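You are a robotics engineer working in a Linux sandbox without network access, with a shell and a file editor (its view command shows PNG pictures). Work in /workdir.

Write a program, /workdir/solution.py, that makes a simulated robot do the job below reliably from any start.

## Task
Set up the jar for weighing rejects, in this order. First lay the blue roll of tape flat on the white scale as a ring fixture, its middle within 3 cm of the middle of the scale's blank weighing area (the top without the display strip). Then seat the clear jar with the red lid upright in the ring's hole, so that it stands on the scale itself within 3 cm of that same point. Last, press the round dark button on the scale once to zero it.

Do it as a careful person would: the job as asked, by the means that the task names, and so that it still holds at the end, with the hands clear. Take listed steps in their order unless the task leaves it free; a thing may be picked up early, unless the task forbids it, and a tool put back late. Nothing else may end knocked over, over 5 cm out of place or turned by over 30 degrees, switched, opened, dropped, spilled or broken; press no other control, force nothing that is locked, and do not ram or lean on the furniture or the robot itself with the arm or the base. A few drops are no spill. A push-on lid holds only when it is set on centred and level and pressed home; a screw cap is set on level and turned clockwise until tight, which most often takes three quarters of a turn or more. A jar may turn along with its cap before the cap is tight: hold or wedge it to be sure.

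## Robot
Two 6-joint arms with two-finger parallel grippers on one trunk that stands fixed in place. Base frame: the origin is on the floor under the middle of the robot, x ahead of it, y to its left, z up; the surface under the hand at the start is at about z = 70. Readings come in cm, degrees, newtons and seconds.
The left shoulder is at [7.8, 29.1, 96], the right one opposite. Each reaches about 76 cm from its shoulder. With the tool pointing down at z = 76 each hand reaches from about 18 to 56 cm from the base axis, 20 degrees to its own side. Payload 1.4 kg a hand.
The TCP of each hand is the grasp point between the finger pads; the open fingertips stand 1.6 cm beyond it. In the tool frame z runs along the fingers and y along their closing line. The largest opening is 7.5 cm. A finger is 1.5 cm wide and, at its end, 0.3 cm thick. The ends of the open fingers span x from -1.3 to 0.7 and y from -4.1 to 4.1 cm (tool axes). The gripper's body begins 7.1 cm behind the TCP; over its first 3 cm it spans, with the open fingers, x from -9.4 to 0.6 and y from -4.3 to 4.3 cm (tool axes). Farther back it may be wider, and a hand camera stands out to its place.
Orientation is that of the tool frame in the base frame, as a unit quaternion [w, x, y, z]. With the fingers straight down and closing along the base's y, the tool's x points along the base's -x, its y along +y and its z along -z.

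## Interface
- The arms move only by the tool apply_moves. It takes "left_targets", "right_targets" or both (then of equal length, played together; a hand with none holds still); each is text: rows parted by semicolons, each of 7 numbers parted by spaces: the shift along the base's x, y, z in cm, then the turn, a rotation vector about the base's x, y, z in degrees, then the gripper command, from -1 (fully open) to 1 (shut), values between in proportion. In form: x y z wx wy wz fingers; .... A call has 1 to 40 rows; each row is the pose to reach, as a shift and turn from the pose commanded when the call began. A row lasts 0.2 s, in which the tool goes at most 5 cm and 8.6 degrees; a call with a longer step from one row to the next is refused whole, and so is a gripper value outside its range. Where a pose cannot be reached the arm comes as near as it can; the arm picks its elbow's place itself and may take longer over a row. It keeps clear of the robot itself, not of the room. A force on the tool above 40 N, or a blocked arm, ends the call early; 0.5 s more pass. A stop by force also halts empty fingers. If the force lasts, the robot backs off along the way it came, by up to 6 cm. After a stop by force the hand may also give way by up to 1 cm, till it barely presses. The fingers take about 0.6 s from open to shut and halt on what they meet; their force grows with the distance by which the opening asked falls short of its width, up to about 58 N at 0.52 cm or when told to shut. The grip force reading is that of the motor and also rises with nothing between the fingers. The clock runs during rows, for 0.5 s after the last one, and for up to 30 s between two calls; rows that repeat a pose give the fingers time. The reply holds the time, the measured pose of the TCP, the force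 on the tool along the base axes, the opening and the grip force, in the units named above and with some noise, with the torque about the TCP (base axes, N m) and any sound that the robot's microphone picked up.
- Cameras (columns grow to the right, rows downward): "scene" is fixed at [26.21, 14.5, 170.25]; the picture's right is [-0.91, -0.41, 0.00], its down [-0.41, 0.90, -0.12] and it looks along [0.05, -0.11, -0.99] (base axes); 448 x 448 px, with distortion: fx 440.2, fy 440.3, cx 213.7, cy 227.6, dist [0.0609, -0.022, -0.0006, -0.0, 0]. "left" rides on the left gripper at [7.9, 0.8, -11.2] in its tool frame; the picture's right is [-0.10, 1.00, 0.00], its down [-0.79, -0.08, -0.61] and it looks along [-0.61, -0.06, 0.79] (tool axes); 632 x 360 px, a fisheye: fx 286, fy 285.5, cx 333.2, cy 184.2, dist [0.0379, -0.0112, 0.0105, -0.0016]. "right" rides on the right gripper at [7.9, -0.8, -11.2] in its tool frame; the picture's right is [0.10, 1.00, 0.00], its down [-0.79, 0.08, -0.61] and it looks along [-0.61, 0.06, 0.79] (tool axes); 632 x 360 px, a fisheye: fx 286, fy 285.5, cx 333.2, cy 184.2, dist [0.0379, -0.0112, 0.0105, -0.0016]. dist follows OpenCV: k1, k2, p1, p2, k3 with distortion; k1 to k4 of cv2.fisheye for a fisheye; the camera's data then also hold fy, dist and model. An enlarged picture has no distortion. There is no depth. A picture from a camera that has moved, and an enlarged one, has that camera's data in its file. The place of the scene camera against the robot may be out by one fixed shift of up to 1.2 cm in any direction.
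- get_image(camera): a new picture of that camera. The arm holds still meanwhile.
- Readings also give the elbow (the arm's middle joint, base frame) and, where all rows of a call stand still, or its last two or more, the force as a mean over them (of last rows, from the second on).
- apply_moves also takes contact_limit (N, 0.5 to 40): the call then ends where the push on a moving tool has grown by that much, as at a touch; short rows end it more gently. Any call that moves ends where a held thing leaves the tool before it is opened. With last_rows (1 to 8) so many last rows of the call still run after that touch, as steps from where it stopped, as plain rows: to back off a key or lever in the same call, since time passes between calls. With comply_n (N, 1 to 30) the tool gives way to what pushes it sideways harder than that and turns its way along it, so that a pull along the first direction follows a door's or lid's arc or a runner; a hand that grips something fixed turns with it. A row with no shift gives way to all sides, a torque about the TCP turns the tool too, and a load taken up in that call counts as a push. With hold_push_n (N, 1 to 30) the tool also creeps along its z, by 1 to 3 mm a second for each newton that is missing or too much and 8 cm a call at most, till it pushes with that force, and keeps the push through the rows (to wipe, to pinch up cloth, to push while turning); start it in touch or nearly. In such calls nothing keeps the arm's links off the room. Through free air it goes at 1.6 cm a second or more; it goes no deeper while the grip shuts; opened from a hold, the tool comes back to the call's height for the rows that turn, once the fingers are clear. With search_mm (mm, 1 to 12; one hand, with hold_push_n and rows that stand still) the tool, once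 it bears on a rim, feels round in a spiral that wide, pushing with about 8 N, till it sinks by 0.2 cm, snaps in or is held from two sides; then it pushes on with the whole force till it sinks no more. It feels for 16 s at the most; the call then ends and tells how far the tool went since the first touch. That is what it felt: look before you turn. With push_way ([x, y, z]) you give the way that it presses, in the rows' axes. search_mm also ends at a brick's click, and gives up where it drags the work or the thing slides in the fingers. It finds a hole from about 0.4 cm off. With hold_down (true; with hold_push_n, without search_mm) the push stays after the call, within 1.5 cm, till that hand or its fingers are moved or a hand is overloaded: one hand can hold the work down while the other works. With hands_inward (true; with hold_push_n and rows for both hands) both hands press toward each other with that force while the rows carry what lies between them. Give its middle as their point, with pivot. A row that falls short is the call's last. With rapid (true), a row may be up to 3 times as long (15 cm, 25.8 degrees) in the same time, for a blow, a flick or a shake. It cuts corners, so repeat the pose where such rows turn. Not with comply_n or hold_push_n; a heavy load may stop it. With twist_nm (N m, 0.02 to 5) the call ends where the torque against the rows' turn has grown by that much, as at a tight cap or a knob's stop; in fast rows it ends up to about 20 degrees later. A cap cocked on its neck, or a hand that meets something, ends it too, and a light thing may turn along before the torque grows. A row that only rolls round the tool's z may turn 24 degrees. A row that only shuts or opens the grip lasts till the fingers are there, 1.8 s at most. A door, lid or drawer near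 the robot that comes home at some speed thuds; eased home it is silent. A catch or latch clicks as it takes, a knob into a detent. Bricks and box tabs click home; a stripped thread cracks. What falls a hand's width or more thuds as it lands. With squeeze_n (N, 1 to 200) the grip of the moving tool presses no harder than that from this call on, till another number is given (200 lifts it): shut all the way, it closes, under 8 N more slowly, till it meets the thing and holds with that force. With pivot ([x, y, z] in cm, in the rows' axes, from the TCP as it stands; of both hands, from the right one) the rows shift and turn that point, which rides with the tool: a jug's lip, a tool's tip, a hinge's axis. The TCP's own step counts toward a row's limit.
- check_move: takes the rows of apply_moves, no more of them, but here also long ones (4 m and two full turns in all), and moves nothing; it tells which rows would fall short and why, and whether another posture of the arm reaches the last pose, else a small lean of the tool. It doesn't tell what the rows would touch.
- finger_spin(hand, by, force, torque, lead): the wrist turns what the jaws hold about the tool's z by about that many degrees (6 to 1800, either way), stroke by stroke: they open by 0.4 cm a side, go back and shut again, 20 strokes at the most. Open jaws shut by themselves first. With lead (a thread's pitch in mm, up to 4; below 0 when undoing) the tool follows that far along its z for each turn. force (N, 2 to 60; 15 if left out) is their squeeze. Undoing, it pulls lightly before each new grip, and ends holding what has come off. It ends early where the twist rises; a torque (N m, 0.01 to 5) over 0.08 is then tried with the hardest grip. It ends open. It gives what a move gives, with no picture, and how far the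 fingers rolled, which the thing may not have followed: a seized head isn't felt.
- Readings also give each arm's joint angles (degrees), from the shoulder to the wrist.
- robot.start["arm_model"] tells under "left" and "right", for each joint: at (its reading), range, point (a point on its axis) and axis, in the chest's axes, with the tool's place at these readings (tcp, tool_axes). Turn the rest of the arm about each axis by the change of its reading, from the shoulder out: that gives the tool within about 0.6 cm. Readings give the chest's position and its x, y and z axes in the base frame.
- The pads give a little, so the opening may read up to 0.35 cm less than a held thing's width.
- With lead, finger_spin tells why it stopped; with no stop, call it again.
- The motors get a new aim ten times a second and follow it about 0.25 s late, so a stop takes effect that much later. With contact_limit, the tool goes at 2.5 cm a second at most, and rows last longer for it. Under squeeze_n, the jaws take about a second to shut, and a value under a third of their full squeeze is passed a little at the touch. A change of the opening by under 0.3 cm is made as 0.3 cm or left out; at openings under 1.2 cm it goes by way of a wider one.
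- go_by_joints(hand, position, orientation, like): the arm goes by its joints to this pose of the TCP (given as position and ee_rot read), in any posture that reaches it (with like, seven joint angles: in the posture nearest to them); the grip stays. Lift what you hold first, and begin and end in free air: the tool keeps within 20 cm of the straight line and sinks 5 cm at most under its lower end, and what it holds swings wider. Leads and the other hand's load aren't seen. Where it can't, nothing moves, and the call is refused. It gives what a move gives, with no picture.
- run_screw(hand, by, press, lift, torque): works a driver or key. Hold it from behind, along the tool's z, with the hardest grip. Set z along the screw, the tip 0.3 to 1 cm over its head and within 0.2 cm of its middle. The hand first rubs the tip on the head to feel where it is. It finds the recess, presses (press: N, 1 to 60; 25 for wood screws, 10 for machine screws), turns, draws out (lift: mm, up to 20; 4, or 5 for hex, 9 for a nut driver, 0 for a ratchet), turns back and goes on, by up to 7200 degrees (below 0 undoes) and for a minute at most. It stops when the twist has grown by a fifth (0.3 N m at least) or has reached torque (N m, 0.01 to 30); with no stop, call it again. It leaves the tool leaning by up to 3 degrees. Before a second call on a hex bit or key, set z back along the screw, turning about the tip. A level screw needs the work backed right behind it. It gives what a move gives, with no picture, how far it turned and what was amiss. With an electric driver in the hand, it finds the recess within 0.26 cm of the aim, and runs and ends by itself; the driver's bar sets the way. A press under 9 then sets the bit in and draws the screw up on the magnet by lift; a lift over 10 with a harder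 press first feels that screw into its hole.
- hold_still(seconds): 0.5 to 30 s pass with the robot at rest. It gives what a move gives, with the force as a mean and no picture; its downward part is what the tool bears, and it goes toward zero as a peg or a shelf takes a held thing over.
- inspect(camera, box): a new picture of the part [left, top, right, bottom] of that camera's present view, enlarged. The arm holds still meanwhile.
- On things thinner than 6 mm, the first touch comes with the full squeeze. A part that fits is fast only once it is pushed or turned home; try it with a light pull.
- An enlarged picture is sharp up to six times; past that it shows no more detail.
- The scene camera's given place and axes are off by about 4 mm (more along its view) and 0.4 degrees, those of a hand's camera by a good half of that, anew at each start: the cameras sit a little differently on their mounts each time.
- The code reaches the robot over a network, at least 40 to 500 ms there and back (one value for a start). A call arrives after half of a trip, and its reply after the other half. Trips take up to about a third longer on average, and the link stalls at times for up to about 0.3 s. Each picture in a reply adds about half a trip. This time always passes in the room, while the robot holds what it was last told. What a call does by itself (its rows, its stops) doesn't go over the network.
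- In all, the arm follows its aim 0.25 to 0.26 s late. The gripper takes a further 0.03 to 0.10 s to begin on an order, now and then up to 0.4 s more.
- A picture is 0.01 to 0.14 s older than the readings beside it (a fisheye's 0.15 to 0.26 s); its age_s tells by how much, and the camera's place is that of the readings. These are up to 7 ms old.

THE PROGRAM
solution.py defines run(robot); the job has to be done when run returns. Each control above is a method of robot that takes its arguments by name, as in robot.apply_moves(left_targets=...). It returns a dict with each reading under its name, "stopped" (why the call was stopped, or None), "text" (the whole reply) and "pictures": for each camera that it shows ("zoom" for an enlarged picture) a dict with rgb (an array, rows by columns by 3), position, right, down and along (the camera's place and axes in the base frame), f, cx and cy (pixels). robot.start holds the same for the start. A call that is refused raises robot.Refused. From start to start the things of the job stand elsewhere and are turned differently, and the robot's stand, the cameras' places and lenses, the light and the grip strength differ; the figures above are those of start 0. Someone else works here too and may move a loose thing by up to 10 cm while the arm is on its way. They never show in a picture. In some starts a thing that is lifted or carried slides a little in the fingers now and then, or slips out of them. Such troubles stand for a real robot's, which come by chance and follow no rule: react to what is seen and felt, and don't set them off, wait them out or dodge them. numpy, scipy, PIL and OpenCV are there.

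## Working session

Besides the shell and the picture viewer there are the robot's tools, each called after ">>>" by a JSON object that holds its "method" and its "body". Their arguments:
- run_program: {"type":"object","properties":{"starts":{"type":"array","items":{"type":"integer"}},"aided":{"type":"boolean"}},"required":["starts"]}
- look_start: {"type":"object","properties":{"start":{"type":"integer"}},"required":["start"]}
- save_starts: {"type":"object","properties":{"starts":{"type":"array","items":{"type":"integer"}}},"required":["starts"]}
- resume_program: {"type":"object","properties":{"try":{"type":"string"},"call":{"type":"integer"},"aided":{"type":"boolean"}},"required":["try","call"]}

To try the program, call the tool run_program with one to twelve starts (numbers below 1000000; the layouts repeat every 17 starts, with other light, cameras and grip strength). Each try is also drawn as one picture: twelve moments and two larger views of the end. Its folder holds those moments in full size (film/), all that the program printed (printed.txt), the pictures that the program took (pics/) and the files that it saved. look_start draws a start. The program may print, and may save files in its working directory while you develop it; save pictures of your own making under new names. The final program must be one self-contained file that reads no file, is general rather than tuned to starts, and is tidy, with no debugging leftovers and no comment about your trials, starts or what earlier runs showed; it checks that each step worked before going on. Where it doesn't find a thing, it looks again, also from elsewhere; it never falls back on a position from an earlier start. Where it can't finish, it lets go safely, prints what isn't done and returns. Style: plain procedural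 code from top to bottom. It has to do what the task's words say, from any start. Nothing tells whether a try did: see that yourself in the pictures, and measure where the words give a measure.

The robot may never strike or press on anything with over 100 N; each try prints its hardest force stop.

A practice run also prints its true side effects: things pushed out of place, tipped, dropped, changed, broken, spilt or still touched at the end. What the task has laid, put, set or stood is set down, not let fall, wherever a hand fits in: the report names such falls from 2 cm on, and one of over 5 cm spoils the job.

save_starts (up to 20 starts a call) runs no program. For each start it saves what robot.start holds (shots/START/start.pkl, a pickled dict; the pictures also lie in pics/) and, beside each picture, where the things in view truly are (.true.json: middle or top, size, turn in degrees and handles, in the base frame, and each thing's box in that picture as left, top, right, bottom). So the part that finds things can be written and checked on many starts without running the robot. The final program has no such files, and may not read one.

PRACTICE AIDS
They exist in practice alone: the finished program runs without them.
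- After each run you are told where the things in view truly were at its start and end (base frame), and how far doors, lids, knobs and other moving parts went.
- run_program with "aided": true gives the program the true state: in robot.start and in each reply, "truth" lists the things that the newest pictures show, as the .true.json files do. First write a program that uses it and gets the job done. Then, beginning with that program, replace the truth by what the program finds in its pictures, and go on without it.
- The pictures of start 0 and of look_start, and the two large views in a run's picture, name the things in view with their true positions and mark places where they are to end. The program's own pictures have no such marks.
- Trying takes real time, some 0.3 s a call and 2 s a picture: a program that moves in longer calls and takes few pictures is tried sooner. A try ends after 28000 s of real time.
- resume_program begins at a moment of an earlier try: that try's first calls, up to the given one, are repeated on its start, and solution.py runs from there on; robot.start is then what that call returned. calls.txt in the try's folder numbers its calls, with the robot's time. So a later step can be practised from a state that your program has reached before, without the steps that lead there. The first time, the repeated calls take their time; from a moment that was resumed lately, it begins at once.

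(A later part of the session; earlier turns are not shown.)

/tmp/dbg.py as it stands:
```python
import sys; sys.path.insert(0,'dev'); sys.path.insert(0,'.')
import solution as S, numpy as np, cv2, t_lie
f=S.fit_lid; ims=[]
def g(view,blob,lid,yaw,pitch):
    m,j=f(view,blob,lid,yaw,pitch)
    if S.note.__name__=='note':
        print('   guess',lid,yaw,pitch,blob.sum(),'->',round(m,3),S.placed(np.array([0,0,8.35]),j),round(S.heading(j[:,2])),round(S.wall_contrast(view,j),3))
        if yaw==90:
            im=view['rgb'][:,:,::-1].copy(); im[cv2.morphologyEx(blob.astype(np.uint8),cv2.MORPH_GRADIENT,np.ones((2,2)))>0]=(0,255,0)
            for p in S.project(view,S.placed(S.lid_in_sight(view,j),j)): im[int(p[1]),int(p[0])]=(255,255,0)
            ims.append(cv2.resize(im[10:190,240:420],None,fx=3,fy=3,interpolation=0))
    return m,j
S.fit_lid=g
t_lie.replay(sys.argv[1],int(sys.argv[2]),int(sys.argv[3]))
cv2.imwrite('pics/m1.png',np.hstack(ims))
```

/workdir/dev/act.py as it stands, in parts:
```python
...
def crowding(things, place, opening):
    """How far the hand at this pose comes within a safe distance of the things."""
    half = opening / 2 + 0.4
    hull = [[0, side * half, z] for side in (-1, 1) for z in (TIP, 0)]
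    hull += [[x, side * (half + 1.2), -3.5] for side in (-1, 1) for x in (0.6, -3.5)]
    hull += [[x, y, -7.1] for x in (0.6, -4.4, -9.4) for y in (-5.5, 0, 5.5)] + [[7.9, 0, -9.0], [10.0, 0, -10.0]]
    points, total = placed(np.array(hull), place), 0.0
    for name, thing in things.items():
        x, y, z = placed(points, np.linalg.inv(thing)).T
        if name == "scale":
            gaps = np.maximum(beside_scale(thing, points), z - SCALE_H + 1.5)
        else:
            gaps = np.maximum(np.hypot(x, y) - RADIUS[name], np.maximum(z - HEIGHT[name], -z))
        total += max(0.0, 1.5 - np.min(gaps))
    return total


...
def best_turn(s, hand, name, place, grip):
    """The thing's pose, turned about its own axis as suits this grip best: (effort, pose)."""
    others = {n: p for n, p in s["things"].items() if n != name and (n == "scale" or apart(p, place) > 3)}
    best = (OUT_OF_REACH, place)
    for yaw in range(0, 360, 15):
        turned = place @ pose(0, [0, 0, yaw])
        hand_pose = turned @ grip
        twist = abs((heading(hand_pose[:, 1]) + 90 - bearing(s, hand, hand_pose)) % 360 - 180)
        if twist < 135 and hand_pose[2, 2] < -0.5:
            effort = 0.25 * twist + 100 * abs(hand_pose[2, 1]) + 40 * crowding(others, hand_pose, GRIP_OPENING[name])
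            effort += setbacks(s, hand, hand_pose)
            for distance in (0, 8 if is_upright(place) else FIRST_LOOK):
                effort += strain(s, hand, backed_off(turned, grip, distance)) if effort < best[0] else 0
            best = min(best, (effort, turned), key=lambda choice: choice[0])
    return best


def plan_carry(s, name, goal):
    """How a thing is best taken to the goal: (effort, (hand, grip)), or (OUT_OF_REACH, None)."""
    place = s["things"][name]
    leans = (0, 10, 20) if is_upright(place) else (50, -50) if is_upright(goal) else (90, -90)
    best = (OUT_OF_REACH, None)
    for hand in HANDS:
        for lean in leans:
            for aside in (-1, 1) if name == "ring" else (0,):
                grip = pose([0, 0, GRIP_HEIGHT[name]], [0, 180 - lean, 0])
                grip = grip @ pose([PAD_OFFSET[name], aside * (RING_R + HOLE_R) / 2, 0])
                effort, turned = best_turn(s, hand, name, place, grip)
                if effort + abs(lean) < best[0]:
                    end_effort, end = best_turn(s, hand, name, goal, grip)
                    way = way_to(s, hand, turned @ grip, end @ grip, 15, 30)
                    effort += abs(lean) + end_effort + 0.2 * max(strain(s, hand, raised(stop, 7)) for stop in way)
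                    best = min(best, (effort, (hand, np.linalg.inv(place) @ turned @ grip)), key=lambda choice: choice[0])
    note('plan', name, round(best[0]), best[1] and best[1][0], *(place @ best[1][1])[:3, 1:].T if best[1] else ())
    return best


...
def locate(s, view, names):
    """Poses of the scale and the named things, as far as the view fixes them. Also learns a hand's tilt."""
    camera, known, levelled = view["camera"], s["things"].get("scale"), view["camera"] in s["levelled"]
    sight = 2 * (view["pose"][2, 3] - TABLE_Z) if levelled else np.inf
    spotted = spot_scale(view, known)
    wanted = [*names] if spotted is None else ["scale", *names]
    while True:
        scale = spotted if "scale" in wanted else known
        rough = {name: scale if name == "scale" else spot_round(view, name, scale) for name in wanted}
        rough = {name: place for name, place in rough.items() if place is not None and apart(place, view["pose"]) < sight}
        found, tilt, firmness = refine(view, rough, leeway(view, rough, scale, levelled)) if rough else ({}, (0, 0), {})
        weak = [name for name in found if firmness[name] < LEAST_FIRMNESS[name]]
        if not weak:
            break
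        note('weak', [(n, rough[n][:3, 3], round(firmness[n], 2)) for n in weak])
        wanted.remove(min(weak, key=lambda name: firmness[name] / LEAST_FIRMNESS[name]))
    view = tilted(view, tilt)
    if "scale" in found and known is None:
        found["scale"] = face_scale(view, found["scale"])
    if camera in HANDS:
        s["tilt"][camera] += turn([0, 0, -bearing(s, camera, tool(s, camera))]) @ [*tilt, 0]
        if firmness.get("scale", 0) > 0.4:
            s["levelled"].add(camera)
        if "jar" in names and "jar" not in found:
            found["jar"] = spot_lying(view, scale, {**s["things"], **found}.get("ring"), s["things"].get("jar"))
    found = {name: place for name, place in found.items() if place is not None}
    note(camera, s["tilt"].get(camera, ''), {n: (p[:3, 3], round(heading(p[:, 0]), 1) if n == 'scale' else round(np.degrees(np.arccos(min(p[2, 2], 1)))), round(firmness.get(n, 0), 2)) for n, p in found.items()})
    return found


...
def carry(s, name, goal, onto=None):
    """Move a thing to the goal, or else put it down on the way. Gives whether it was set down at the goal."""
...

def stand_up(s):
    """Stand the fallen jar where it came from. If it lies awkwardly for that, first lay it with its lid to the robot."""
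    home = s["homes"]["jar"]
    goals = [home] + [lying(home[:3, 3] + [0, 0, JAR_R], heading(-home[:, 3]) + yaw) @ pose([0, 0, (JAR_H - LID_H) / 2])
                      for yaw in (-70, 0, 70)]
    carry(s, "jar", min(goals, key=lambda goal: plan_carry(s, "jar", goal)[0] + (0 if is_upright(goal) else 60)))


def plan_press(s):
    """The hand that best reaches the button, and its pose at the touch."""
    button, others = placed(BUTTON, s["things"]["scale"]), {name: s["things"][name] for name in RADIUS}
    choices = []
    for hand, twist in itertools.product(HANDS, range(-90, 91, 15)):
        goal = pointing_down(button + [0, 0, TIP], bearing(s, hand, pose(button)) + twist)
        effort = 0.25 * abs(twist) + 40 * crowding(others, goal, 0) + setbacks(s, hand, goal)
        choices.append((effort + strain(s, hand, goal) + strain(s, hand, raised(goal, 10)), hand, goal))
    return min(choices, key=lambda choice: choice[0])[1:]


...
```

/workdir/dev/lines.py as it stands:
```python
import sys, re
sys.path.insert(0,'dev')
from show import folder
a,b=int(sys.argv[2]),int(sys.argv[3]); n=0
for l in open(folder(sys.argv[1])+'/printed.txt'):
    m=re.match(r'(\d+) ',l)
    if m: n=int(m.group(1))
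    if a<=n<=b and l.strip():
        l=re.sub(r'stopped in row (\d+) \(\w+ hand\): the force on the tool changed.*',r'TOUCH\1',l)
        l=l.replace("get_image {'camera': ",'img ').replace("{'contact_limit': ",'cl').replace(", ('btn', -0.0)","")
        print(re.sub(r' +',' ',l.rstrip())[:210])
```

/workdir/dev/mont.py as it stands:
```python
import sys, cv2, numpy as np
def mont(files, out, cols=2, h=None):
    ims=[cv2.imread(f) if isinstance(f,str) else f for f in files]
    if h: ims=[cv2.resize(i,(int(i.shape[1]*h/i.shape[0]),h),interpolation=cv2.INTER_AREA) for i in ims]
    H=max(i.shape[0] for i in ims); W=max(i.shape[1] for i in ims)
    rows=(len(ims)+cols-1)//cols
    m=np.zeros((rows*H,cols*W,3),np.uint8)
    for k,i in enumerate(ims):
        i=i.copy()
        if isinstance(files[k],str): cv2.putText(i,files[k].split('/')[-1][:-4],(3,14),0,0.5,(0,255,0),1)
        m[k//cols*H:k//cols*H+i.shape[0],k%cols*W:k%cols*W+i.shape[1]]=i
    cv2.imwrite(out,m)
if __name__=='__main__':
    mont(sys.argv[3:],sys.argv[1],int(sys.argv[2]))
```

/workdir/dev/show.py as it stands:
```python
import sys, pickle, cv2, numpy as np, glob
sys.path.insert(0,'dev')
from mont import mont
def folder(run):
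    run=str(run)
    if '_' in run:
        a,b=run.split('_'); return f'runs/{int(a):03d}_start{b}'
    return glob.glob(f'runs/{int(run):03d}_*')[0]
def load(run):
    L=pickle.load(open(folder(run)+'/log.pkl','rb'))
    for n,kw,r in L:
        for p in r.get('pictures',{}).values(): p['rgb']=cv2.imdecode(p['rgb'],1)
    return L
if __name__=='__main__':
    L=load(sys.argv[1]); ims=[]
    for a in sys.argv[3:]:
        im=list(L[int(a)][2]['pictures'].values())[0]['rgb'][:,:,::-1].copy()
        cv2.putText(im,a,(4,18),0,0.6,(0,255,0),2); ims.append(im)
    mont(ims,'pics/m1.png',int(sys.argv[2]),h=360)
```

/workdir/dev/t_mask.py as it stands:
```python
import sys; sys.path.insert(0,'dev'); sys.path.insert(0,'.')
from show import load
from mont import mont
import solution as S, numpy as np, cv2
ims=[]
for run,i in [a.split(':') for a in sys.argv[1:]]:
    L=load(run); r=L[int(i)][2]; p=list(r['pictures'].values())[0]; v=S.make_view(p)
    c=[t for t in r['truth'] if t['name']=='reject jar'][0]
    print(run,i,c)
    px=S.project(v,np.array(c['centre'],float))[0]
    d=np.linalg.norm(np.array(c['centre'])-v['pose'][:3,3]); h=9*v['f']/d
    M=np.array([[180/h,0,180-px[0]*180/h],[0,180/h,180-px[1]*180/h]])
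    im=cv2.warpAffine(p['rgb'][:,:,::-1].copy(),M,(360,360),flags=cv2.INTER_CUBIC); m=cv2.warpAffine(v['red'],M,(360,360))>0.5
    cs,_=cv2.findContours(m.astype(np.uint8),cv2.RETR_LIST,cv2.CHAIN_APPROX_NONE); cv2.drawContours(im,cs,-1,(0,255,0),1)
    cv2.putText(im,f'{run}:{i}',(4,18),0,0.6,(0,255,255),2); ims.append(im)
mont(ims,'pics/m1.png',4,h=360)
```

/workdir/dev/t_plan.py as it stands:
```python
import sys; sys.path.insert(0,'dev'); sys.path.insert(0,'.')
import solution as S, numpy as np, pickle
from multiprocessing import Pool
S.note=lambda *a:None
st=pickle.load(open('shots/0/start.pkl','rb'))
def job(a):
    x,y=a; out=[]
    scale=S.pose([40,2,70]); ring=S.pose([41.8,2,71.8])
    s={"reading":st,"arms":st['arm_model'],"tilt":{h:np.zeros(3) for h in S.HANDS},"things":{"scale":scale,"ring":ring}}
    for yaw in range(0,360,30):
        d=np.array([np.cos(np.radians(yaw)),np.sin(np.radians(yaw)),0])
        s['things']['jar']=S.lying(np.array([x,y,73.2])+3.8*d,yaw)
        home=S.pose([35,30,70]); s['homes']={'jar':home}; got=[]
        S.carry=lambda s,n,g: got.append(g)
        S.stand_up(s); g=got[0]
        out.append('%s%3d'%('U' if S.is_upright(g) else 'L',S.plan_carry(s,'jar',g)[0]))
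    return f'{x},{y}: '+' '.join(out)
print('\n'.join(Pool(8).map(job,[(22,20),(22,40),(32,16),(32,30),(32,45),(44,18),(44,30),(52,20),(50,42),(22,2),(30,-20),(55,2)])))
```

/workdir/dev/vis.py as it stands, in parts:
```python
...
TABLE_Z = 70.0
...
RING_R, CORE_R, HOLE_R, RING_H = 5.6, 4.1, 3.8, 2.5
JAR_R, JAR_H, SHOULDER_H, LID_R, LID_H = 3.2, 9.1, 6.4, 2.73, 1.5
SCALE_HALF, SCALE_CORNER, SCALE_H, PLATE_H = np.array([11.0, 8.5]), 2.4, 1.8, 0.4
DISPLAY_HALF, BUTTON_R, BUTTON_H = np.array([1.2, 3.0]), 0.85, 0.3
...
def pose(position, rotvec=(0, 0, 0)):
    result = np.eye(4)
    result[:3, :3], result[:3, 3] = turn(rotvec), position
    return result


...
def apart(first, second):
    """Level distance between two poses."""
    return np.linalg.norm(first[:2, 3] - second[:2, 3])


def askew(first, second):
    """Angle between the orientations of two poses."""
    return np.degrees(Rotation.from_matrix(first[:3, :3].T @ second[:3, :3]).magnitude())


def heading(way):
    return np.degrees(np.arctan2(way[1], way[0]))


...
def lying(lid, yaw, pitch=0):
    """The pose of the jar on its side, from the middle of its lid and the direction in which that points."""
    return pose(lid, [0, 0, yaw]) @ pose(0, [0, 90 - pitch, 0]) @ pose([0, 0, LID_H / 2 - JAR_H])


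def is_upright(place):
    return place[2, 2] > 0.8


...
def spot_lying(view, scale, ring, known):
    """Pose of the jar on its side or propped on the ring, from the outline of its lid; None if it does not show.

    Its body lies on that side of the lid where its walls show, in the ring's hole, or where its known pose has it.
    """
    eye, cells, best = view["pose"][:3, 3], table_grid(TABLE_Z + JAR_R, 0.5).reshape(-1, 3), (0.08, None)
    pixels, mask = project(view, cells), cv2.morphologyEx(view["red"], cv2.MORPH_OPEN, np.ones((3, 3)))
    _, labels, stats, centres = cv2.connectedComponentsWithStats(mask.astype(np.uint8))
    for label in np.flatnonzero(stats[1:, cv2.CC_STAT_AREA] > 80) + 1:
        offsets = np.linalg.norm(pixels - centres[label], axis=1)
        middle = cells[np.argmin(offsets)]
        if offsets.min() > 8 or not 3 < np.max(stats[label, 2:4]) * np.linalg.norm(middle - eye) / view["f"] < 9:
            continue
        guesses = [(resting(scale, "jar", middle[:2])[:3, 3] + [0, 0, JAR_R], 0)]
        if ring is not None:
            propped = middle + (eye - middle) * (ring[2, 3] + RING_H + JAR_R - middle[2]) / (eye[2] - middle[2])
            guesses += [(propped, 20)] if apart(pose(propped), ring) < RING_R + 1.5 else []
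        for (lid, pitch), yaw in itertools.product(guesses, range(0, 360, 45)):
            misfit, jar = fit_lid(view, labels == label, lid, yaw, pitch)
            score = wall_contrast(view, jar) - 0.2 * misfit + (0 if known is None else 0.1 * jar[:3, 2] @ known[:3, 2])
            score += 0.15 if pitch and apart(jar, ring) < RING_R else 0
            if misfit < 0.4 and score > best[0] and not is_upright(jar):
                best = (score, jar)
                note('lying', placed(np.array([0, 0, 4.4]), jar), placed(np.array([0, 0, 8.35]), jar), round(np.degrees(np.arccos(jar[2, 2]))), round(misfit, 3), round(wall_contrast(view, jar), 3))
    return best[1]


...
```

```bash
cd /workdir && cat > dev/brief.sh <<'E'
python dev/lines.py $1 $2 $3 | grep -v -e '\* lying' -e weak -e "^ \* scene" -e "'scene'" | sed -e "s/('tape'[^)]*), //" -e "s/'scale.*'jar'/'jar'/" -e "s/{'scale.*/-/" -e 's/F \[[^]]*\] //' | cut -c1-140
E
sh dev/brief.sh 21_3 85 106; echo; sh dev/brief.sh 21_6 73 96
```

```text
85 t90.5 l 9 by [-15.44 22.1 8.95 2.15 8.05 30.15 -1. ] -> [31.59 31.89 95.73] op 7.49 0.0
87 img 'left'} [(' jar', [47.7, 6.5, 76.5], 61)]
 * left [ 0.55 -4.05 0. ] -
88 img 'right'} [(' jar', [47.7, 6.5, 76.5], 61)]
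 * right [ 0.59 -5.32 0. ] {'jar': (([42.86, 11.49, 73.17]), 57, 0.93)}
 * plan jar 32 left [0.87 0.5 0. ] [ 0.17 -0.3 -0.94] [49.02 3.43 76.51]
89 t95.2 l 12 by [ 15.04 -24.32 -6.07 -11.66 -16.62 -58.9 -1. ] -> [46.22 8.16 89.99] op 7.49 0.1
90 img 'left'} [(' jar', [47.7, 6.5, 76.5], 61)]
 * left [ 0.63 -4.43 0. ] {'jar': (([46.26, 9.43, 73.13]), 61, 0)}
91 t98.9 l 12 by [-15.22 23.84 5.01 12.04 18.04 58.02 -1. ] -> [31.38 31.33 94.62] op 7.49 0.1
93 img 'left'} [(' jar', [47.7, 6.5, 76.5], 61)]
 * left [ 0.7 -4.49 0. ] -
94 img 'right'} [(' jar', [47.7, 6.5, 76.5], 61)]
 * right [ 0.61 -5.36 0. ] {'jar': (([42.83, 11.31, 73.19]), 56, 0.87)}
 * plan jar 500 None
 * plan jar 362 right [0.59 0.68 0.44] [ 0.65 -0.08 -0.76] [48.51 5.99 75.4 ]
 * plan jar 500 None
 * plan jar 166 left [ 0.84 0.55 -0. ] [ 0.27 -0.41 -0.87] [48.51 5.99 75.4 ]
 * plan jar 166 left [ 0.84 0.55 -0. ] [ 0.27 -0.41 -0.87] [48.51 5.99 75.4 ]
95 t104.1 l 12 by [ 13.42 -19.67 -6.97 -16.27 -26.41 -53.53 -1. ] -> [44.36 12.16 87.99] op 7.49 0.1
96 img 'left'} [(' jar', [47.7, 6.5, 76.5], 61)]
 * left [ 1.02 -4.37 0. ] -
97 t105.8 l 3 by [ 1.71 -2.44 -4.54 -0.56 -0.29 -1. -1. ] -> [46.01 9.87 83.52] op 7.49 0.0
98 img 'left'} [(' jar', [47.7, 6.5, 76.5], 61)]
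 * left [ 1. -4.23 0. ] -
99 t107.5 l 3 by [ 0. 0. 2.48 0. 0. 0. -1. ] -> [46.01 9.78 84.9 ] op 7.49 0.1
100 t110.4 l 12 by [-15.01 22.22 10.1 16.6 25.83 54.98 -1. ] -> [31.06 31.52 95.75] op 7.49 0.1
102 img 'left'} [(' jar', [47.7, 6.5, 76.5], 61)]
 * left [ 0.72 -4.31 0. ] -
103 img 'right'} [(' jar', [47.7, 6.5, 76.5], 61)]
 * right [ 0.63 -5.38 0. ] {'jar': (([42.88, 11.39, 73.05]), 55, 0.95)}
 * plan jar 127 left [0.26 0.97 0. ] [ 0.33 -0.09 -0.94] [48.9 3.25 76.52]
104 t115.0 l 12 by [ 13.21 -27.03 -6.08 -0.84 -19.7 -14.16 -1. ] -> [44.16 4.8 90.11] op 7.49 0.0
105 img 'left'} [(' jar', [47.7, 6.5, 76.5], 61)]
 * left [ 0.72 -4.31 0. ] {'jar': (([46.69, 10.22, 73.21]), 62, 0)}
106 t118.0 l 9 by [-13.16 27.2 4.89 0.76 20.49 14.46 -1. ] -> [31.55 31.96 94.48] op 7.49 0.1

73 t81.0 l 3 by [ 0. 0. 2. 0. 0. 0. -1.] -> [41.13 2.82 82.12] op 7.5 0.2
MISPLACED jar [0, 1.5, 3.5]
74 t82.3 l 3 by [ 0. 0. 3.88 0. 0. 0. -1. ] -> [41.36 2.63 86.2 ] op 7.5 0.1
75 t85.0 l 10 by [-10.36 29.37 8.8 -0.24 -0.31 45.13 -1. ] -> [31.34 32. 95.86] op 7.5 0.0
77 img 'left'} [(' jar', [42.4, 0.0, 76.5], 61)]
 * left [-0.23 0.32 0. ] -
78 img 'right'} [(' jar', [42.4, 0.0, 76.5], 61)]
 * right [-0.33 -1.04 0. ] {'jar': (([48.39, -0.78, 70.46]), 28, 0.54)}
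 * plan jar 96 right [0.67 0.61 0.42] [ 0.28 0.32 -0.91] [47.41 -2.75 74.9 ]
79 t89.9 r 11 by [ 12.1 24.69 -8.1 22.99 -6.74 -46.46 -1. ] -> [43.19 -7.18 87.92] op 7.44 0.1
80 img 'right'} [(' jar', [42.4, 0.0, 76.5], 61)]
 * right [-0.33 -1.04 0. ] {'jar': (([42.5 , 4.23, 74. ]), 58, 0)}
81 t93.1 r 10 by [-12.19 -24.82 7.08 -23.56 7.89 46.69 -1. ] -> [ 31.17 -31.68 94.81] op 7.44 0.1
83 img 'left'} [(' jar', [42.4, 0.0, 76.5], 61)]
 * left [-0.33 0.21 0. ] -
84 img 'right'} [(' jar', [42.4, 0.0, 76.5], 61)]
 * right [-0.09 -1.09 0. ] {'jar': (([48.08, -0.61, 70.32]), 27, 0.55)}
 * plan jar 197 right [ 0.97 0.23 -0. ] [-0.03 0.14 -0.99] [43.43 0.39 76.67]
 * plan jar 306 right [-0.78 -0.46 -0.43] [ 0.59 -0.33 -0.74] [43.56 -0.15 76.78]
 * plan jar 224 left [ 0.97 0.23 -0. ] [ 0.12 -0.51 -0.85] [43.44 0.34 76.47]
 * plan jar 115 left [ 0.97 0.23 -0. ] [ 0.12 -0.51 -0.85] [43.44 0.34 76.47]
 * plan jar 115 left [ 0.97 0.23 -0. ] [ 0.12 -0.51 -0.85] [43.44 0.34 76.47]
85 t99.1 l 15 by [ 10.4 -24.5 -7.47 -19.68 -25.56 -74.94 -1. ] -> [41.3 7.66 88.47] op 7.5 0.1
86 img 'left'} [(' jar', [42.4, 0.0, 76.5], 61)]
 * left [0.49 0.22 0. ] -
87 t101.0 l 3 by [ 1. -2.61 -4.18 -1.13 0.32 -0.54 -1. ] -> [42.28 5.01 84.32] op 7.5 0.1
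88 img 'left'} [(' jar', [42.4, 0.0, 76.5], 61)]
 * left [0.65 0.17 0. ] -
89 t105.3 l 15 by [-11.28 26.99 10.68 21.1 27.26 74.83 -1. ] -> [31. 31.44 94.48] op 7.5 0.0
91 img 'left'} [(' jar', [42.4, 0.0, 76.5], 61)]
 * left [-0.23 0.27 0. ] -
92 img 'right'} [(' jar', [42.4, 0.0, 76.5], 61)]
 * right [-0.06 -1.12 0. ] {'jar': (([49.84, -0.13, 70.68]), 35, 0.89)}
 * plan jar 133 right [-0.54 0.8 0.26] [ 0.44 0.54 -0.72] [48.07 -2.61 74.59]
93 t110.0 r 10 by [ 10.73 21.55 -10.15 25.69 -35.86 26.82 -1. ] -> [ 42.17 -10.45 85.15] op 7.44 0.1
94 img 'right'} [(' jar', [42.4, 0.0, 76.5], 61)]
 * right [-0.06 -1.12 0. ] {'jar': (([41.61, 4.78, 75.06]), 65, 0)}
95 t113.3 r 10 by [-11.17 -21.55 9.85 -25.49 36.76 -26.5 -1. ] -> [ 30.66 -31.6 94.57] op 7.44 0.0
```

```bash
cd /workdir && cat > dev/t_slip.py <<'E'
import sys, glob, pickle, numpy as np
np.set_printoptions(precision=1, suppress=True, legacy='1.25')
def tr(r, name):
    for t in r.get('truth', []):
        if t['name'] == name: return t
n=0
for d in sorted(glob.glob('runs/0*_*')):
    try: L = pickle.load(open(d + '/log.pkl', 'rb'))
    except Exception: continue
    g=None; 
    for i,(nm,kw,r) in enumerate(L):
        if nm!='apply_moves': continue
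        h='left' if 'left_targets' in kw else 'right'
        if 'squeeze_n' in kw and r[h+'_opening']>5: g=(np.array(r[h+'_position']),r['time']); n+=1
        elif 'squeeze_n' in kw: g=None
        if r.get('stopped') and 'left the tool' in r['stopped'] and g is not None:
            j,t=tr(r,'reject jar'),tr(r,'masking tape')
            e=[tr(x[2],'reject jar') for x in L[i+1:i+8] if tr(x[2],'reject jar')]
            print(d[5:],i,'dt %.1f'%(r['time']-g[1]),'way',np.array(r[h+'_position'])-g[0],'to ring',t and j and round(np.linalg.norm(np.subtract(j['centre'][:2],t['centre'][:2])),1),'end tilt',e and e[-1]['tilt']); g=None
print(n,'jar grips')
E
python dev/t_slip.py
```

```text
Traceback (most recent call last):
  File "/workdir/dev/t_slip.py", line 11, in <module>
    for i,(nm,kw,r) in enumerate(L):
          ^^^^^^^^^
ValueError: not enough values to unpack (expected 3, got 2)
```

```bash
cd /workdir && sed -i 's/^    g=None; $/    g=None\n    if len(L[0])!=3: continue/' dev/t_slip.py && python dev/t_slip.py
```

```text
007_start4 49 dt 2.4 way [-0.5  0.2  6.4] to ring 28.8 end tilt 0
010_start19 44 dt 3.3 way [-0.5 -0.   7.5] to ring 55.4 end tilt 90
010_start20 57 dt 2.8 way [-0.4  0.   5. ] to ring 22.6 end tilt 180
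010_start23 45 dt 2.3 way [-0.4  0.2  5.7] to ring 16.4 end tilt 106
010_start25 47 dt 5.8 way [  4.2 -13.8   9.2] to ring 20.3 end tilt 90
010_start30 46 dt 2.5 way [-0.3 -0.2  6.9] to ring 38.2 end tilt 90
011_start23 47 dt 5.1 way [  7.  -13.7   8.9] to ring 1.8 end tilt 3
015_start36 57 dt 3.9 way [ 3.  -7.   3.8] to ring 22.2 end tilt 90
015_start38 63 dt 5.4 way [  7.2 -12.7   5.1] to ring 15.1 end tilt 90
017_start38 87 dt 12.2 way [ 11.3 -19.4   7.3] to ring 17.7 end tilt 90
017_start49 64 dt 6.2 way [ 4.6 -7.   3.5] to ring 21.6 end tilt 0
017_start49 85 dt 4.1 way [ 2.3 -3.1  4.4] to ring 19.9 end tilt 0
017_start50 115 dt 6.2 way [ 2.9 -4.2  6.5] to ring 16.9 end tilt 0
017_start50 135 dt 3.7 way [-0.5  0.3  4. ] to ring 17.5 end tilt 0
020_start5 72 dt 10.1 way [ 10.7 -15.    6.8] to ring 10.0 end tilt 180
021_start7 56 dt 6.3 way [ 1.4 -8.3  7.5] to ring 6.6 end tilt 90
130 jar grips
```

```bash
cd /workdir && sh dev/brief.sh 21_7 62 122 | grep -v -e "^[0-9]* img" -e 'held jar'
```

```text
62 t67.9 l 4 by [ 0. 0. 5.08 0. 0. 0. -1. ] -> [40.47 8.7 86.11] op 7.51 0.0
63 t70.3 l 9 by [-9.47 23.3 8.89 -1.03 -0.58 44.93 -1. ] -> [31.45 31.87 95.77] op 7.51 0.1
 * left [2.24 1.82 0. ] -
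 * right [-1.59 1.23 0. ] -
67 t73.5 l 6 by [-7.45 14.13 2.23 1.59 0.13 -0.07 -1. ] -> [23.76 45.74 97.94] op 7.51 0.1
68 t75.1 r 5 by [ -6.24 -13.21 3.36 -0.9 -4.04 0.32 -1. ] -> [ 23.87 -46.12 97.73] op 7.49 0.0
 * left [1.91 1.73 0. ] {'jar': (([44.11, 42.78, 72.95]), 90, 0)}
 * right [-1.09 1.19 0. ] -
 * plan jar 500 None
 * plan jar 197 left [-0.64 -0.72 0.26] [-0.17 -0.19 -0.97] [48.09 39.28 72.95]
 * plan jar 202 left [-0.64 -0.72 0.26] [-0.17 -0.19 -0.97] [48.09 39.28 72.95]
 * plan jar 120 left [0.66 0.75 0. ] [ 0. -0. -1.] [47.64 39.67 72.95]
 * plan jar 120 left [0.66 0.75 0. ] [ 0. -0. -1.] [47.64 39.67 72.95]
72 t79.5 l 10 by [ 23.87 -6.07 -11. 0.9 -0.14 -41.61 -1. ] -> [47.42 39.9 88.13] op 7.51 0.0
 * left [2.01 1.91 0. ] {'jar': (([43.36, 41.02, 73.11]), 90, 0)}
74 t81.5 l 4 by [-0.72 -2.19 -5.83 0.52 0.33 -3.32 -1. ] -> [47.01 37.66 81.81] op 7.51 0.1
 * left [1.87 2.06 0. ] {'jar': (([42.99, 40.86, 73.08]), 90, 0)}
76 t82.8 l 2 by [-0.62 -0.04 -1.43 -0.1 0.18 1.21 -1. ] -> [46.67 37.64 80.43] op 7.51 0.1
 * left [1.85 2.32 0. ] {'jar': (([42.84, 40.79, 73.07]), 90, 0)}
78 t84.1 l 2 by [-0.34 0.01 -1.06 -0.08 -0.05 2.03 -1. ] -> [46.2 37.63 79.32] op 7.51 0.1
79 t86.1 l 7 by [ 0.13 0.02 -3.4 0.09 -0.36 0.44 -1. ] -> [46.4 37.69 75.92] op 7.51 0.0
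80 t87.9 l 6 by [-0.07 -0.04 -2.85 0.05 0.14 -0.04 -1. ] -> [46.35 37.62 73.09] op 7.51 0.1
 * before grip [ 0.02 -0.03 0.02]
81 t90.5 l 4 by [ 0. 0. 0. 0. 0. 0. -0.52] {'squeeze_n': 15} -> [46.12 37.57 72.76] op 6.16 15.3
83 t92.1 l 4 by [ 0. 0. 2.43 0. 0. 0. -0.52] -> [45.6 37.5 74.19] op 6.16 15.5
85 t94.0 l 6 by [-0.91 -4.07 1. 0.13 -1.47 -8.99 -0.52] -> [44.75 33.64 75.36] op 6.14 15.0
87 t95.9 l 6 by [-1.48 -4.36 -0.17 0.21 0.14 -9.08 -0.52] -> [43.3 29.31 75.21] op 6.14 15.1
89 t97.9 l 6 by [-1.46 -4.17 -0.02 0.18 -0.38 -8.96 -0.52] -> [41.81 25.08 75.28] op 6.14 15.2
91 t99.8 l 6 by [-1.39 -4.08 2.25 0.12 0.1 -8.97 -0.52] -> [40.58 21. 77.47] op 6.14 15.1
93 t101.7 l 6 by [-1.59 -4.14 1.94 0.31 0.11 -8.93 -0.52] -> [38.86 16.87 79.23] op 6.14 14.7
95 t103.1 l 3 by [ 0.13 -0.01 -4.54 0.22 -0.04 -0.15 -0.52] -> [39.43 16.62 75.69] op 6.14 15.0
96 t104.0 l 2 by [-0.44 0.24 -1. 0.58 1.04 0.48 -0.52] -> [39.01 16.86 74.63] op 6.14 15.0
98 t105.2 l 2 by [-0.02 -0. -0.84 -0.2 0.03 0.25 -0.52] -> [38.88 16.93 73.82] op 6.14 15.2
99 t106.4 l 3 by [ 0.11 -0.07 -0.73 -0.42 -0.38 0.01 -0.52] -> [39.25 16.74 73.24] op 6.14 15.3
 * down [ 0.26 -0.12 0.35]
100 t107.4 l 2 by [ 0. 0. -0.6 0. 0. 0. -0.52] -> [39.26 16.76 73.19] op 6.14 15.6
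101 t109.4 l 4 by [ 0. 0. 0. 0. 0. 0. -1.] -> [39.2 16.75 72.69] op 7.51 0.0
102 t110.6 l 3 by [ 0. 0. 2. 0. 0. 0. -1.] -> [38.97 16.92 73.86] op 7.51 0.0
103 t112.8 l 8 by [ 0. 0. 12.14 0. 0. 0. -1. ] -> [38.74 17.08 85.83] op 7.51 0.1
104 t116.6 l 16 by [-7.74 14.92 9.17 -2.3 1.15 85.98 -1. ] -> [31.41 31.87 95.41] op 7.51 0.1
105 t118.4 r 6 by [ 7.07 14.13 -2.87 0.77 0.56 -0.1 -1. ] -> [ 30.84 -31.83 95.19] op 7.49 0.2
 * left [2.13 1.94 0. ] {'jar': (([40.36, 22.1 , 73.11]), 90, 0)}
 * right [-1.39 1.35 0. ] {'jar': (([41.02, 15.35, 65.73]), 28, 0.92)}
 * plan jar 269 right [-0.99 -0.11 0. ] [-0.07 0.64 -0.77] [40.96 16.91 72.92]
 * plan jar 149 left [-0.99 -0.11 0. ] [ 0. -0. -1.] [40.97 16.84 73.11]
 * plan jar 154 left [-0.99 -0.11 0. ] [ 0. -0. -1.] [40.97 16.84 73.11]
 * plan jar 122 left [0.99 0.11 0. ] [ 0. -0. -1.] [40.9 17.44 73.11]
 * plan jar 122 left [0.99 0.11 0. ] [ 0. -0. -1.] [40.9 17.44 73.11]
109 t123.7 l 15 by [ 9.49 -14.43 -8.3 1.47 -1.34 -83.01 -1. ] -> [40.52 17.65 87.41] op 7.51 0.1
 * left [2.81 2.11 0. ] {'ring': (([42.39, 1.98, 71.56]), 0, 0.98), 'jar': (([38.33, 21.2 , 73.13]), 90, 0)}
111 t125.4 l 3 by [-1.66 -1.12 -5.08 -0.63 0.44 -1.49 -1. ] -> [39.35 16.35 82.62] op 7.51 0.0
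 * left [3.15 1.92 0. ] {'ring': (([42.32, 2.1 , 71.52]), 0, 0.88), 'jar': (([37.97, 21.46, 73.21]), 90, 0)}
113 t127.0 l 2 by [-0.66 0.46 -2.11 -0.19 0.91 3.15 -1. ] -> [38.56 16.62 80.46] op 7.51 0.0
 * left [3.36 1.9 0. ] {'ring': (([42.48, 2.34, 71.49]), 0, 0.59), 'jar': (([38.02, 21.67, 73.18]), 90, 0)}
115 t128.4 l 2 by [ 0.17 0.41 -0.98 -0.04 0.02 0.49 -1. ] -> [38.79 17.08 79.52] op 7.51 0.0
116 t130.4 l 7 by [-0.06 -0.06 -3.49 0.05 -0.08 -0.4 -1. ] -> [38.76 16.97 76.02] op 7.51 0.0
117 t132.2 l 6 by [-0.03 0.06 -2.84 0.05 -0.08 -0.23 -1. ] -> [38.73 17. 73.11] op 7.51 0.0
 * before grip [-0. -0.02 -0.07]
118 t134.6 l 4 by [ 0. 0. 0. 0. 0. 0. -0.52] {'squeeze_n': 15} -> [38.75 17.01 73.1 ] op 6.14 15.5
120 t136.9 l 8 by [ 0. 0. 6.56 0. 0. 0. -0.52] -> [38.08 17.34 78.62] op 6.14 15.5
122 t138.3 l 3 by [ 0.92 -0.6 1.04 -0.65 -1.74 -5.36 -0.52] -> [39.04 16.88 79.64] op 6.14 15.3
```

```bash
cd /workdir && cat dev/vis.py dev/act.py dev/wrap.py > solution.py; sed -i 's/im\[10:190,240:420\],None,fx=3,fy=3/im[0:240,200:460],None,fx=2,fy=2/; s/if yaw==90:/if yaw==315 and pitch:/' /tmp/dbg.py; python /tmp/dbg.py 21_3 96 98 | cut -c1-130 | grep -v ' 0 [0-9]* ->'
```

```text
96 left [('reject jar', [47.7, 6.5, 76.5], 61), ('jar lid', [49.7, 3.5, 78.5], 61)]
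   * weak [('jar', ([48.4,  5.9, 71.8]), 0.5)]
   * left [ 0.9 -4.3  0. ] {'scale': (([45.16,  7.17, 69.25]), -0.1, 0.42), 'ring': (([47.13,  7.81, 71.05]), 0, 0.36)}
98 left [('reject jar', [47.7, 6.5, 76.5], 61), ('jar lid', [49.7, 3.5, 78.5], 61)]
   * weak [('jar', ([48.7,  6.2, 71.8]), 0.5)]
   * left [ 0.98 -4.22  0.  ] {'scale': (([45.24,  7.18, 69.31]), 0.0, 0.41), 'ring': (([47.2 ,  7.82, 71.11]), 0, 0.33)}Traceback (most recent call last):
  File "/tmp/dbg.py", line 15, in <module>
    cv2.imwrite('pics/m1.png',np.hstack(ims))
                              ~~~~~~~~~^^^^^
    return _nx.concatenate(arrs, 1, dtype=dtype, casting=casting)
           ~~~~~~~~~~~~~~~^^^^^^^^^^^^^^^^^^^^^^^^^^^^^^^^^^^^^^^
ValueError: need at least one array to concatenate
```

View /workdir/pics/m1.png

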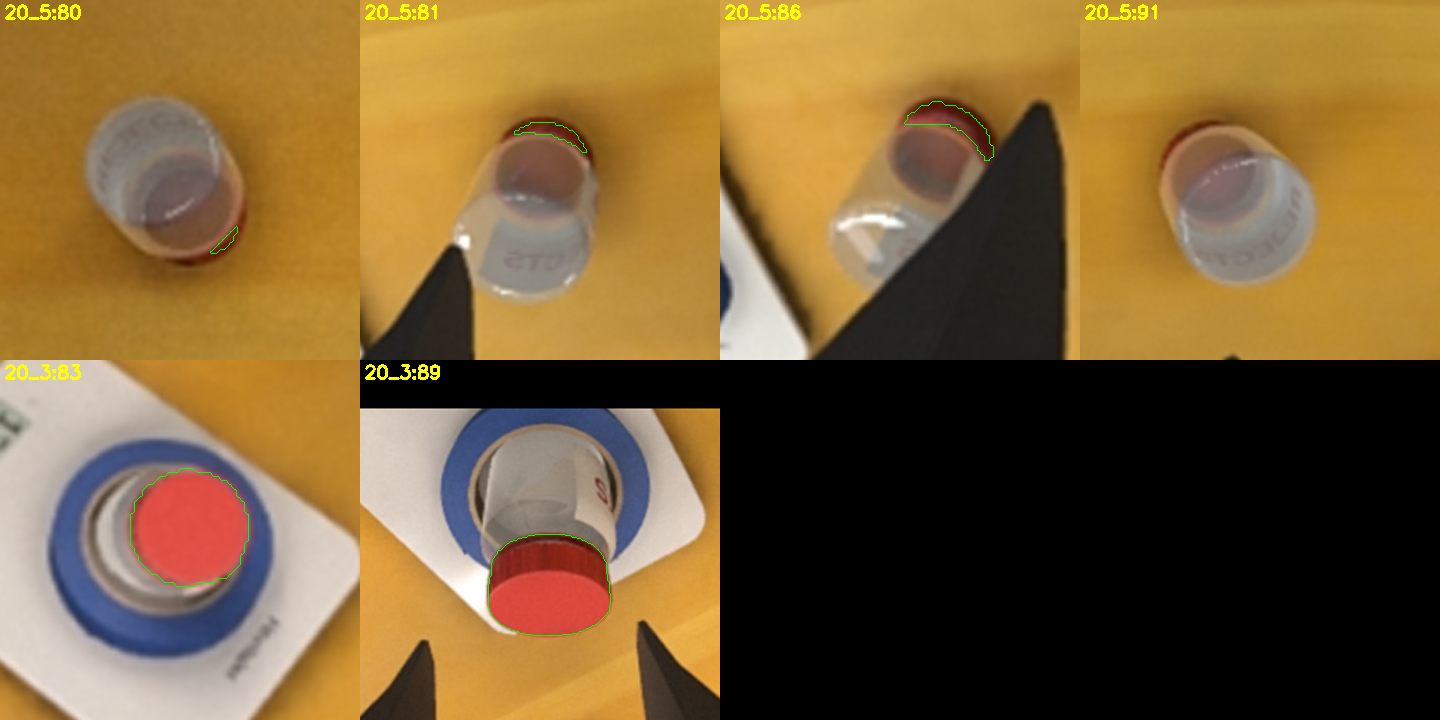

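```bash
cd /workdir && python dev/t_mask.py 21_3:96 21_3:98 21_6:88 21_3:86 | cut -c1-10; python /tmp/dbg.py 21_3 96 96 2>&1| cut -c1-130 | head
```

```text
21_3 96 {'
21_3 98 {'
21_6 88 {'
21_3 86 {'
96 left [('reject jar', [47.7, 6.5, 76.5], 61), ('jar lid', [49.7, 3.5, 78.5], 61)]
   * weak [('jar', ([48.4,  5.9, 71.8]), 0.5)]
   guess [54.  -3.  73.2] 0 0 1010 -> 3.922 [51.02  0.8  74.45] -100 0.016
   guess [54.  -3.  73.2] 45 0 1010 -> 3.585 [53.1  -1.67 73.52] 122 0.008
   guess [54.  -3.  73.2] 90 0 1010 -> 3.677 [53.62 -2.55 72.81] 121 0.011
   guess [54.  -3.  73.2] 135 0 1010 -> 3.607 [53.04 -1.61 73.57] 125 0.01
   guess [54.  -3.  73.2] 180 0 1010 -> 3.607 [53.04 -1.61 73.57] 125 0.012
   guess [54.  -3.  73.2] 225 0 1010 -> 4.476 [51.68  1.49 74.54] -12 0.022
   guess [54.  -3.  73.2] 270 0 1010 -> 7.248 [52.45  0.69 73.93] -19 0.037
   guess [54.  -3.  73.2] 315 0 1010 -> 3.923 [51.02  0.78 74.43] -100 0.016
```

View /workdir/pics/m1.png

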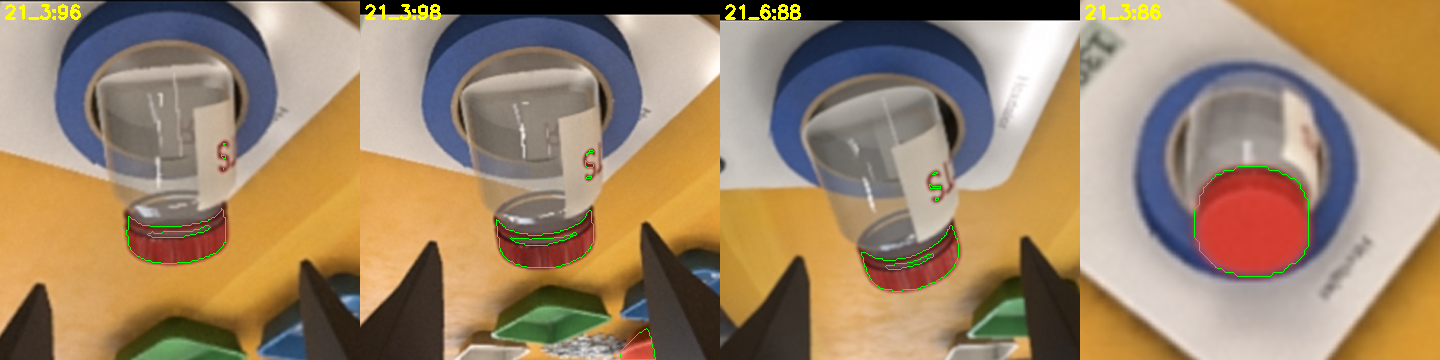

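```bash
cd /workdir && python - <<'E'
v=open('dev/vis.py').read()
def repv(a,b):
    global v
    assert v.count(a)==1,(a,v.count(a))
    v=v.replace(a,b)
repv('(ring[2, 3] + RING_H + JAR_R - middle[2])','(ring[2, 3] + PROPPED_H - middle[2])')
repv('[(propped, 20)] if apart(pose(propped), ring) < RING_R + 1.5 else []','[(propped, PROPPED_PITCH)] if apart(pose(propped), ring) < JAR_H else []')
repv('SCALE_HALF, SCALE_CORNER,','PROPPED_H, PROPPED_PITCH = 6.2, 20\nSCALE_HALF, SCALE_CORNER,')
open('dev/vis.py','w').write(v)
t=open('dev/act.py').read()
def rep(a,b):
    global t
    assert t.count(a)==1,(a,t.count(a))
    t=t.replace(a,b)
rep('''        weak = [name for name in found if''','''        if "jar" in found and (askew(found["jar"], rough["jar"]) > 25 or found["jar"][2, 3] < TABLE_Z - 1.5):
            firmness["jar"] = 0
        weak = [name for name in found if''')
rep('''    """How far the hand at this pose comes within a safe distance of the things."""''','''    """Effort for how far the hand at this pose comes within a safe distance of the things."""''')
rep('''        total += max(0.0, 1.5 - np.min(gaps))
''','''        intrusion = max(0.0, 1.5 - np.min(gaps))
        total += 40 * intrusion * (1 + intrusion)
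''')
rep('40 * crowding(others, hand_pose','crowding(others, hand_pose')
rep('40 * crowding(others, goal','crowding(others, goal')
rep('''                if effort + abs(lean) < best[0]:
''','''                effort += lean if is_upright(place) else 0
                if effort < best[0]:
''')
rep('effort += abs(lean) + end_effort','effort += end_effort')
a=t.index('def stand_up'); b=t.index('def plan_press')
t=t[:a]+'''def stand_up(s):
    """Stand the fallen jar on a spot from which a thing came. If it lies awkwardly for that, first lay it there otherwise."""
    choices = []
    for home in s["homes"].values():
        if apart(home, s["things"]["ring"]) > RING_R + JAR_H / 2:
            choices.append((plan_carry(s, "jar", home)[0], home, home))
            for yaw in heading(-home[:, 3]) + np.array([-70, 0, 70]):
                laid = lying(home[:3, 3] + [0, 0, JAR_R], yaw) @ pose([0, 0, (JAR_H - LID_H) / 2])
                later = {**s, "things": {**s["things"], "jar": laid}}
                choices.append((40 + plan_carry(s, "jar", laid)[0] + plan_carry(later, "jar", home)[0], laid, home))
    if choices:
        _, goal, s["homes"]["jar"] = min(choices, key=lambda choice: choice[0])
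        carry(s, "jar", goal)


'''+t[b:]
open('dev/act.py','w').write(t)
p=open('dev/t_plan.py').read()
p=p.replace('''"things":{"scale":scale,"ring":ring}}''','''"things":{"scale":scale,"ring":ring},"failed at":{h:[] for h in S.HANDS}}''')
p=p.replace("home=S.pose([35,30,70]); s['homes']={'jar':home}; got=[]","s['homes']={'ring':S.pose([32,-19,70]),'jar':S.pose([39.7,16.5,70])}; got=[]; t0=time.time()")
p=p.replace("out.append('%s%3d'%('U' if S.is_upright(g) else 'L',S.plan_carry(s,'jar',g)[0]))","out.append('%s%s%3d'%('U' if S.is_upright(g) else 'L','+-'[int(g[1,3]<0)],S.plan_carry(s,'jar',g)[0]))").replace("import solution","import time\nimport solution").replace("' '.join(out)","' '.join(out)+' %.1fs'%(time.time()-t0)")
open('dev/t_plan.py','w').write(p)
E
cat dev/vis.py dev/act.py dev/wrap.py > solution.py; (python dev/t_lie.py 21_3 87 98; python dev/t_lie.py 21_6 77 88) | grep -v -e scene -e weak -e 'lying' | sed -e "s/'scale.*'jar'/'jar'/" -e "s/{'scale.*/-/" | cut -c1-120 | paste - -; time python dev/t_plan.py
```

```text
87 left [('reject jar', [47.7, 6.5, 76.5], 61), ('jar lid', [49.7, 3.5, 78.5], 61)]	   * left [ 0.44 -4.12  0.  ] {'jar': (([46.54,  7.89, 73.29]), 63, 0)}
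88 right [('reject jar', [47.7, 6.5, 76.5], 61), ('jar lid', [49.7, 3.5, 78.5], 61)]	   * right [ 0.8  -5.35  0.  ] {'jar': (([42.62, 11.53, 73.63]), 59, 0)}
90 left [('reject jar', [47.7, 6.5, 76.5], 61), ('jar lid', [49.7, 3.5, 78.5], 61)]	   * left [ 0.58 -4.47  0.  ] -
93 left [('reject jar', [47.7, 6.5, 76.5], 61), ('jar lid', [49.7, 3.5, 78.5], 61)]	   * left [ 0.68 -4.5   0.  ] {'jar': (([47.97,  7.94, 72.75]), 61, 0)}
94 right [('reject jar', [47.7, 6.5, 76.5], 61), ('jar lid', [49.7, 3.5, 78.5], 61)]	   * right [ 0.65 -5.37  0.  ] {'jar': (([42.42, 11.23, 73.54]), 58, 0)}
96 left [('reject jar', [47.7, 6.5, 76.5], 61), ('jar lid', [49.7, 3.5, 78.5], 61)]	   * left [ 1.02 -4.38  0.  ] {'jar': (([46.03,  9.53, 73.61]), 66, 0)}
98 left [('reject jar', [47.7, 6.5, 76.5], 61), ('jar lid', [49.7, 3.5, 78.5], 61)]	   * left [ 1.01 -4.23  0.  ] {'jar': (([44.5 ,  9.65, 74.19]), 65, 0)}
77 left [('reject jar', [42.4, 0.0, 76.5], 61), ('jar lid', [43.6, -3.2, 78.4], 61)]	   * left [-0.37  0.16  0.  ] {'jar': (([42.27,  1.73, 72.86]), 63, 0)}
78 right [('reject jar', [42.4, 0.0, 76.5], 61), ('jar lid', [43.6, -3.2, 78.4], 61)]	   * right [-0.25 -1.1   0.  ] {'jar': (([45.61,  2.52, 73.43]), 58, 0)}
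80 right [('reject jar', [42.4, 0.0, 76.5], 61), ('jar lid', [43.6, -3.2, 78.4], 61)]	   * right [-0.25 -1.1   0.  ] {}
83 left [('reject jar', [42.4, 0.0, 76.5], 61), ('jar lid', [43.6, -3.2, 78.4], 61)]	   * left [-0.36  0.18  0.  ] {'jar': (([42.32,  1.87, 73.03]), 64, 0)}
84 right [('reject jar', [42.4, 0.0, 76.5], 61), ('jar lid', [43.6, -3.2, 78.4], 61)]	   * right [-0.05 -1.13  0.  ] {'jar': (([45.51,  2.44, 73.52]), 59, 0)}
86 left [('reject jar', [42.4, 0.0, 76.5], 61), ('jar lid', [43.6, -3.2, 78.4], 61)]	   * left [0.48 0.23 0.  ] {'jar': (([40.52,  2.73, 74.52]), 66, 0)}
88 left [('reject jar', [42.4, 0.0, 76.5], 61), ('jar lid', [43.6, -3.2, 78.4], 61)]	   * left [0.66 0.16 0.  ] {'jar': (([41.96,  3.71, 74.26]), 60, 0)}
22,20: U- 19 U- 16 U- 23 U- 55 U+ 96 U+ 91 U- 35 U- 27 U- 20 U- 16 U- 19 U- 62 7.7s
22,40: U- 19 L- 55 U- 18 U- 16 U- 22 U+ 61 U+ 96 L+ 21 U+ 95 U- 54 U- 23 U- 16 8.0s
32,16: L- 59 U- 50 U- 22 U- 29 U+ 64 U+ 73 U- 33 U- 24 U- 17 U- 24 L- 54 U- 91 7.4s
32,30: L- 45 L- 52 U- 26 U- 22 U- 38 U+ 79 L+ 11 U- 52 U- 23 U- 22 U- 26 U-112 8.1s
32,45: L- 52 L- 45 L- 52 U- 49 U- 22 U+ 38 U+ 65 U+ 75 U+ 65 U- 30 U- 22 U- 49 8.2s
44,18: L- 49 L- 57 U- 48 U- 27 U+ 31 U+ 36 U+ 35 U- 22 U- 95 L+ 47 U- 60 L- 48 6.8s
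44,30: L- 45 L- 52 U- 97 U- 24 U- 33 U+ 35 U+ 42 U+ 35 U- 33 U- 24 U- 97 L- 52 7.7s
52,20: L- 80 L- 68 U- 89 U- 26 U+ 33 U+ 25 U+ 23 U+ 31 U- 27 U- 77 U-106 L- 75 7.6s
50,42: L- 54 L- 53 L- 57 U- 69 U- 26 U+ 32 U+ 24 U+ 24 U+ 31 U- 26 U- 69 L- 57 3.0s
22,2: L+ 73 U- 39 U- 30 U+ 57 U+ 67 U+ 25 U- 30 U- 22 U- 49 U- 42 U- 31 U+ 41 3.1s
30,-20: L+ 56 U- 74 U+ 34 U+ 24 U+ 21 U+ 29 U+ 36 U- 77 U- 66 U+ 30 U+ 22 U+ 48 1.7s
55,2: L-125 L-210 U- 96 U+ 37 U+ 41 U+ 43 L+101 U- 41 U- 35 U- 32 U+ 98 L-104 1.7s
real	2m13.886s
user	4m21.231s
sys	0m0.123s
```

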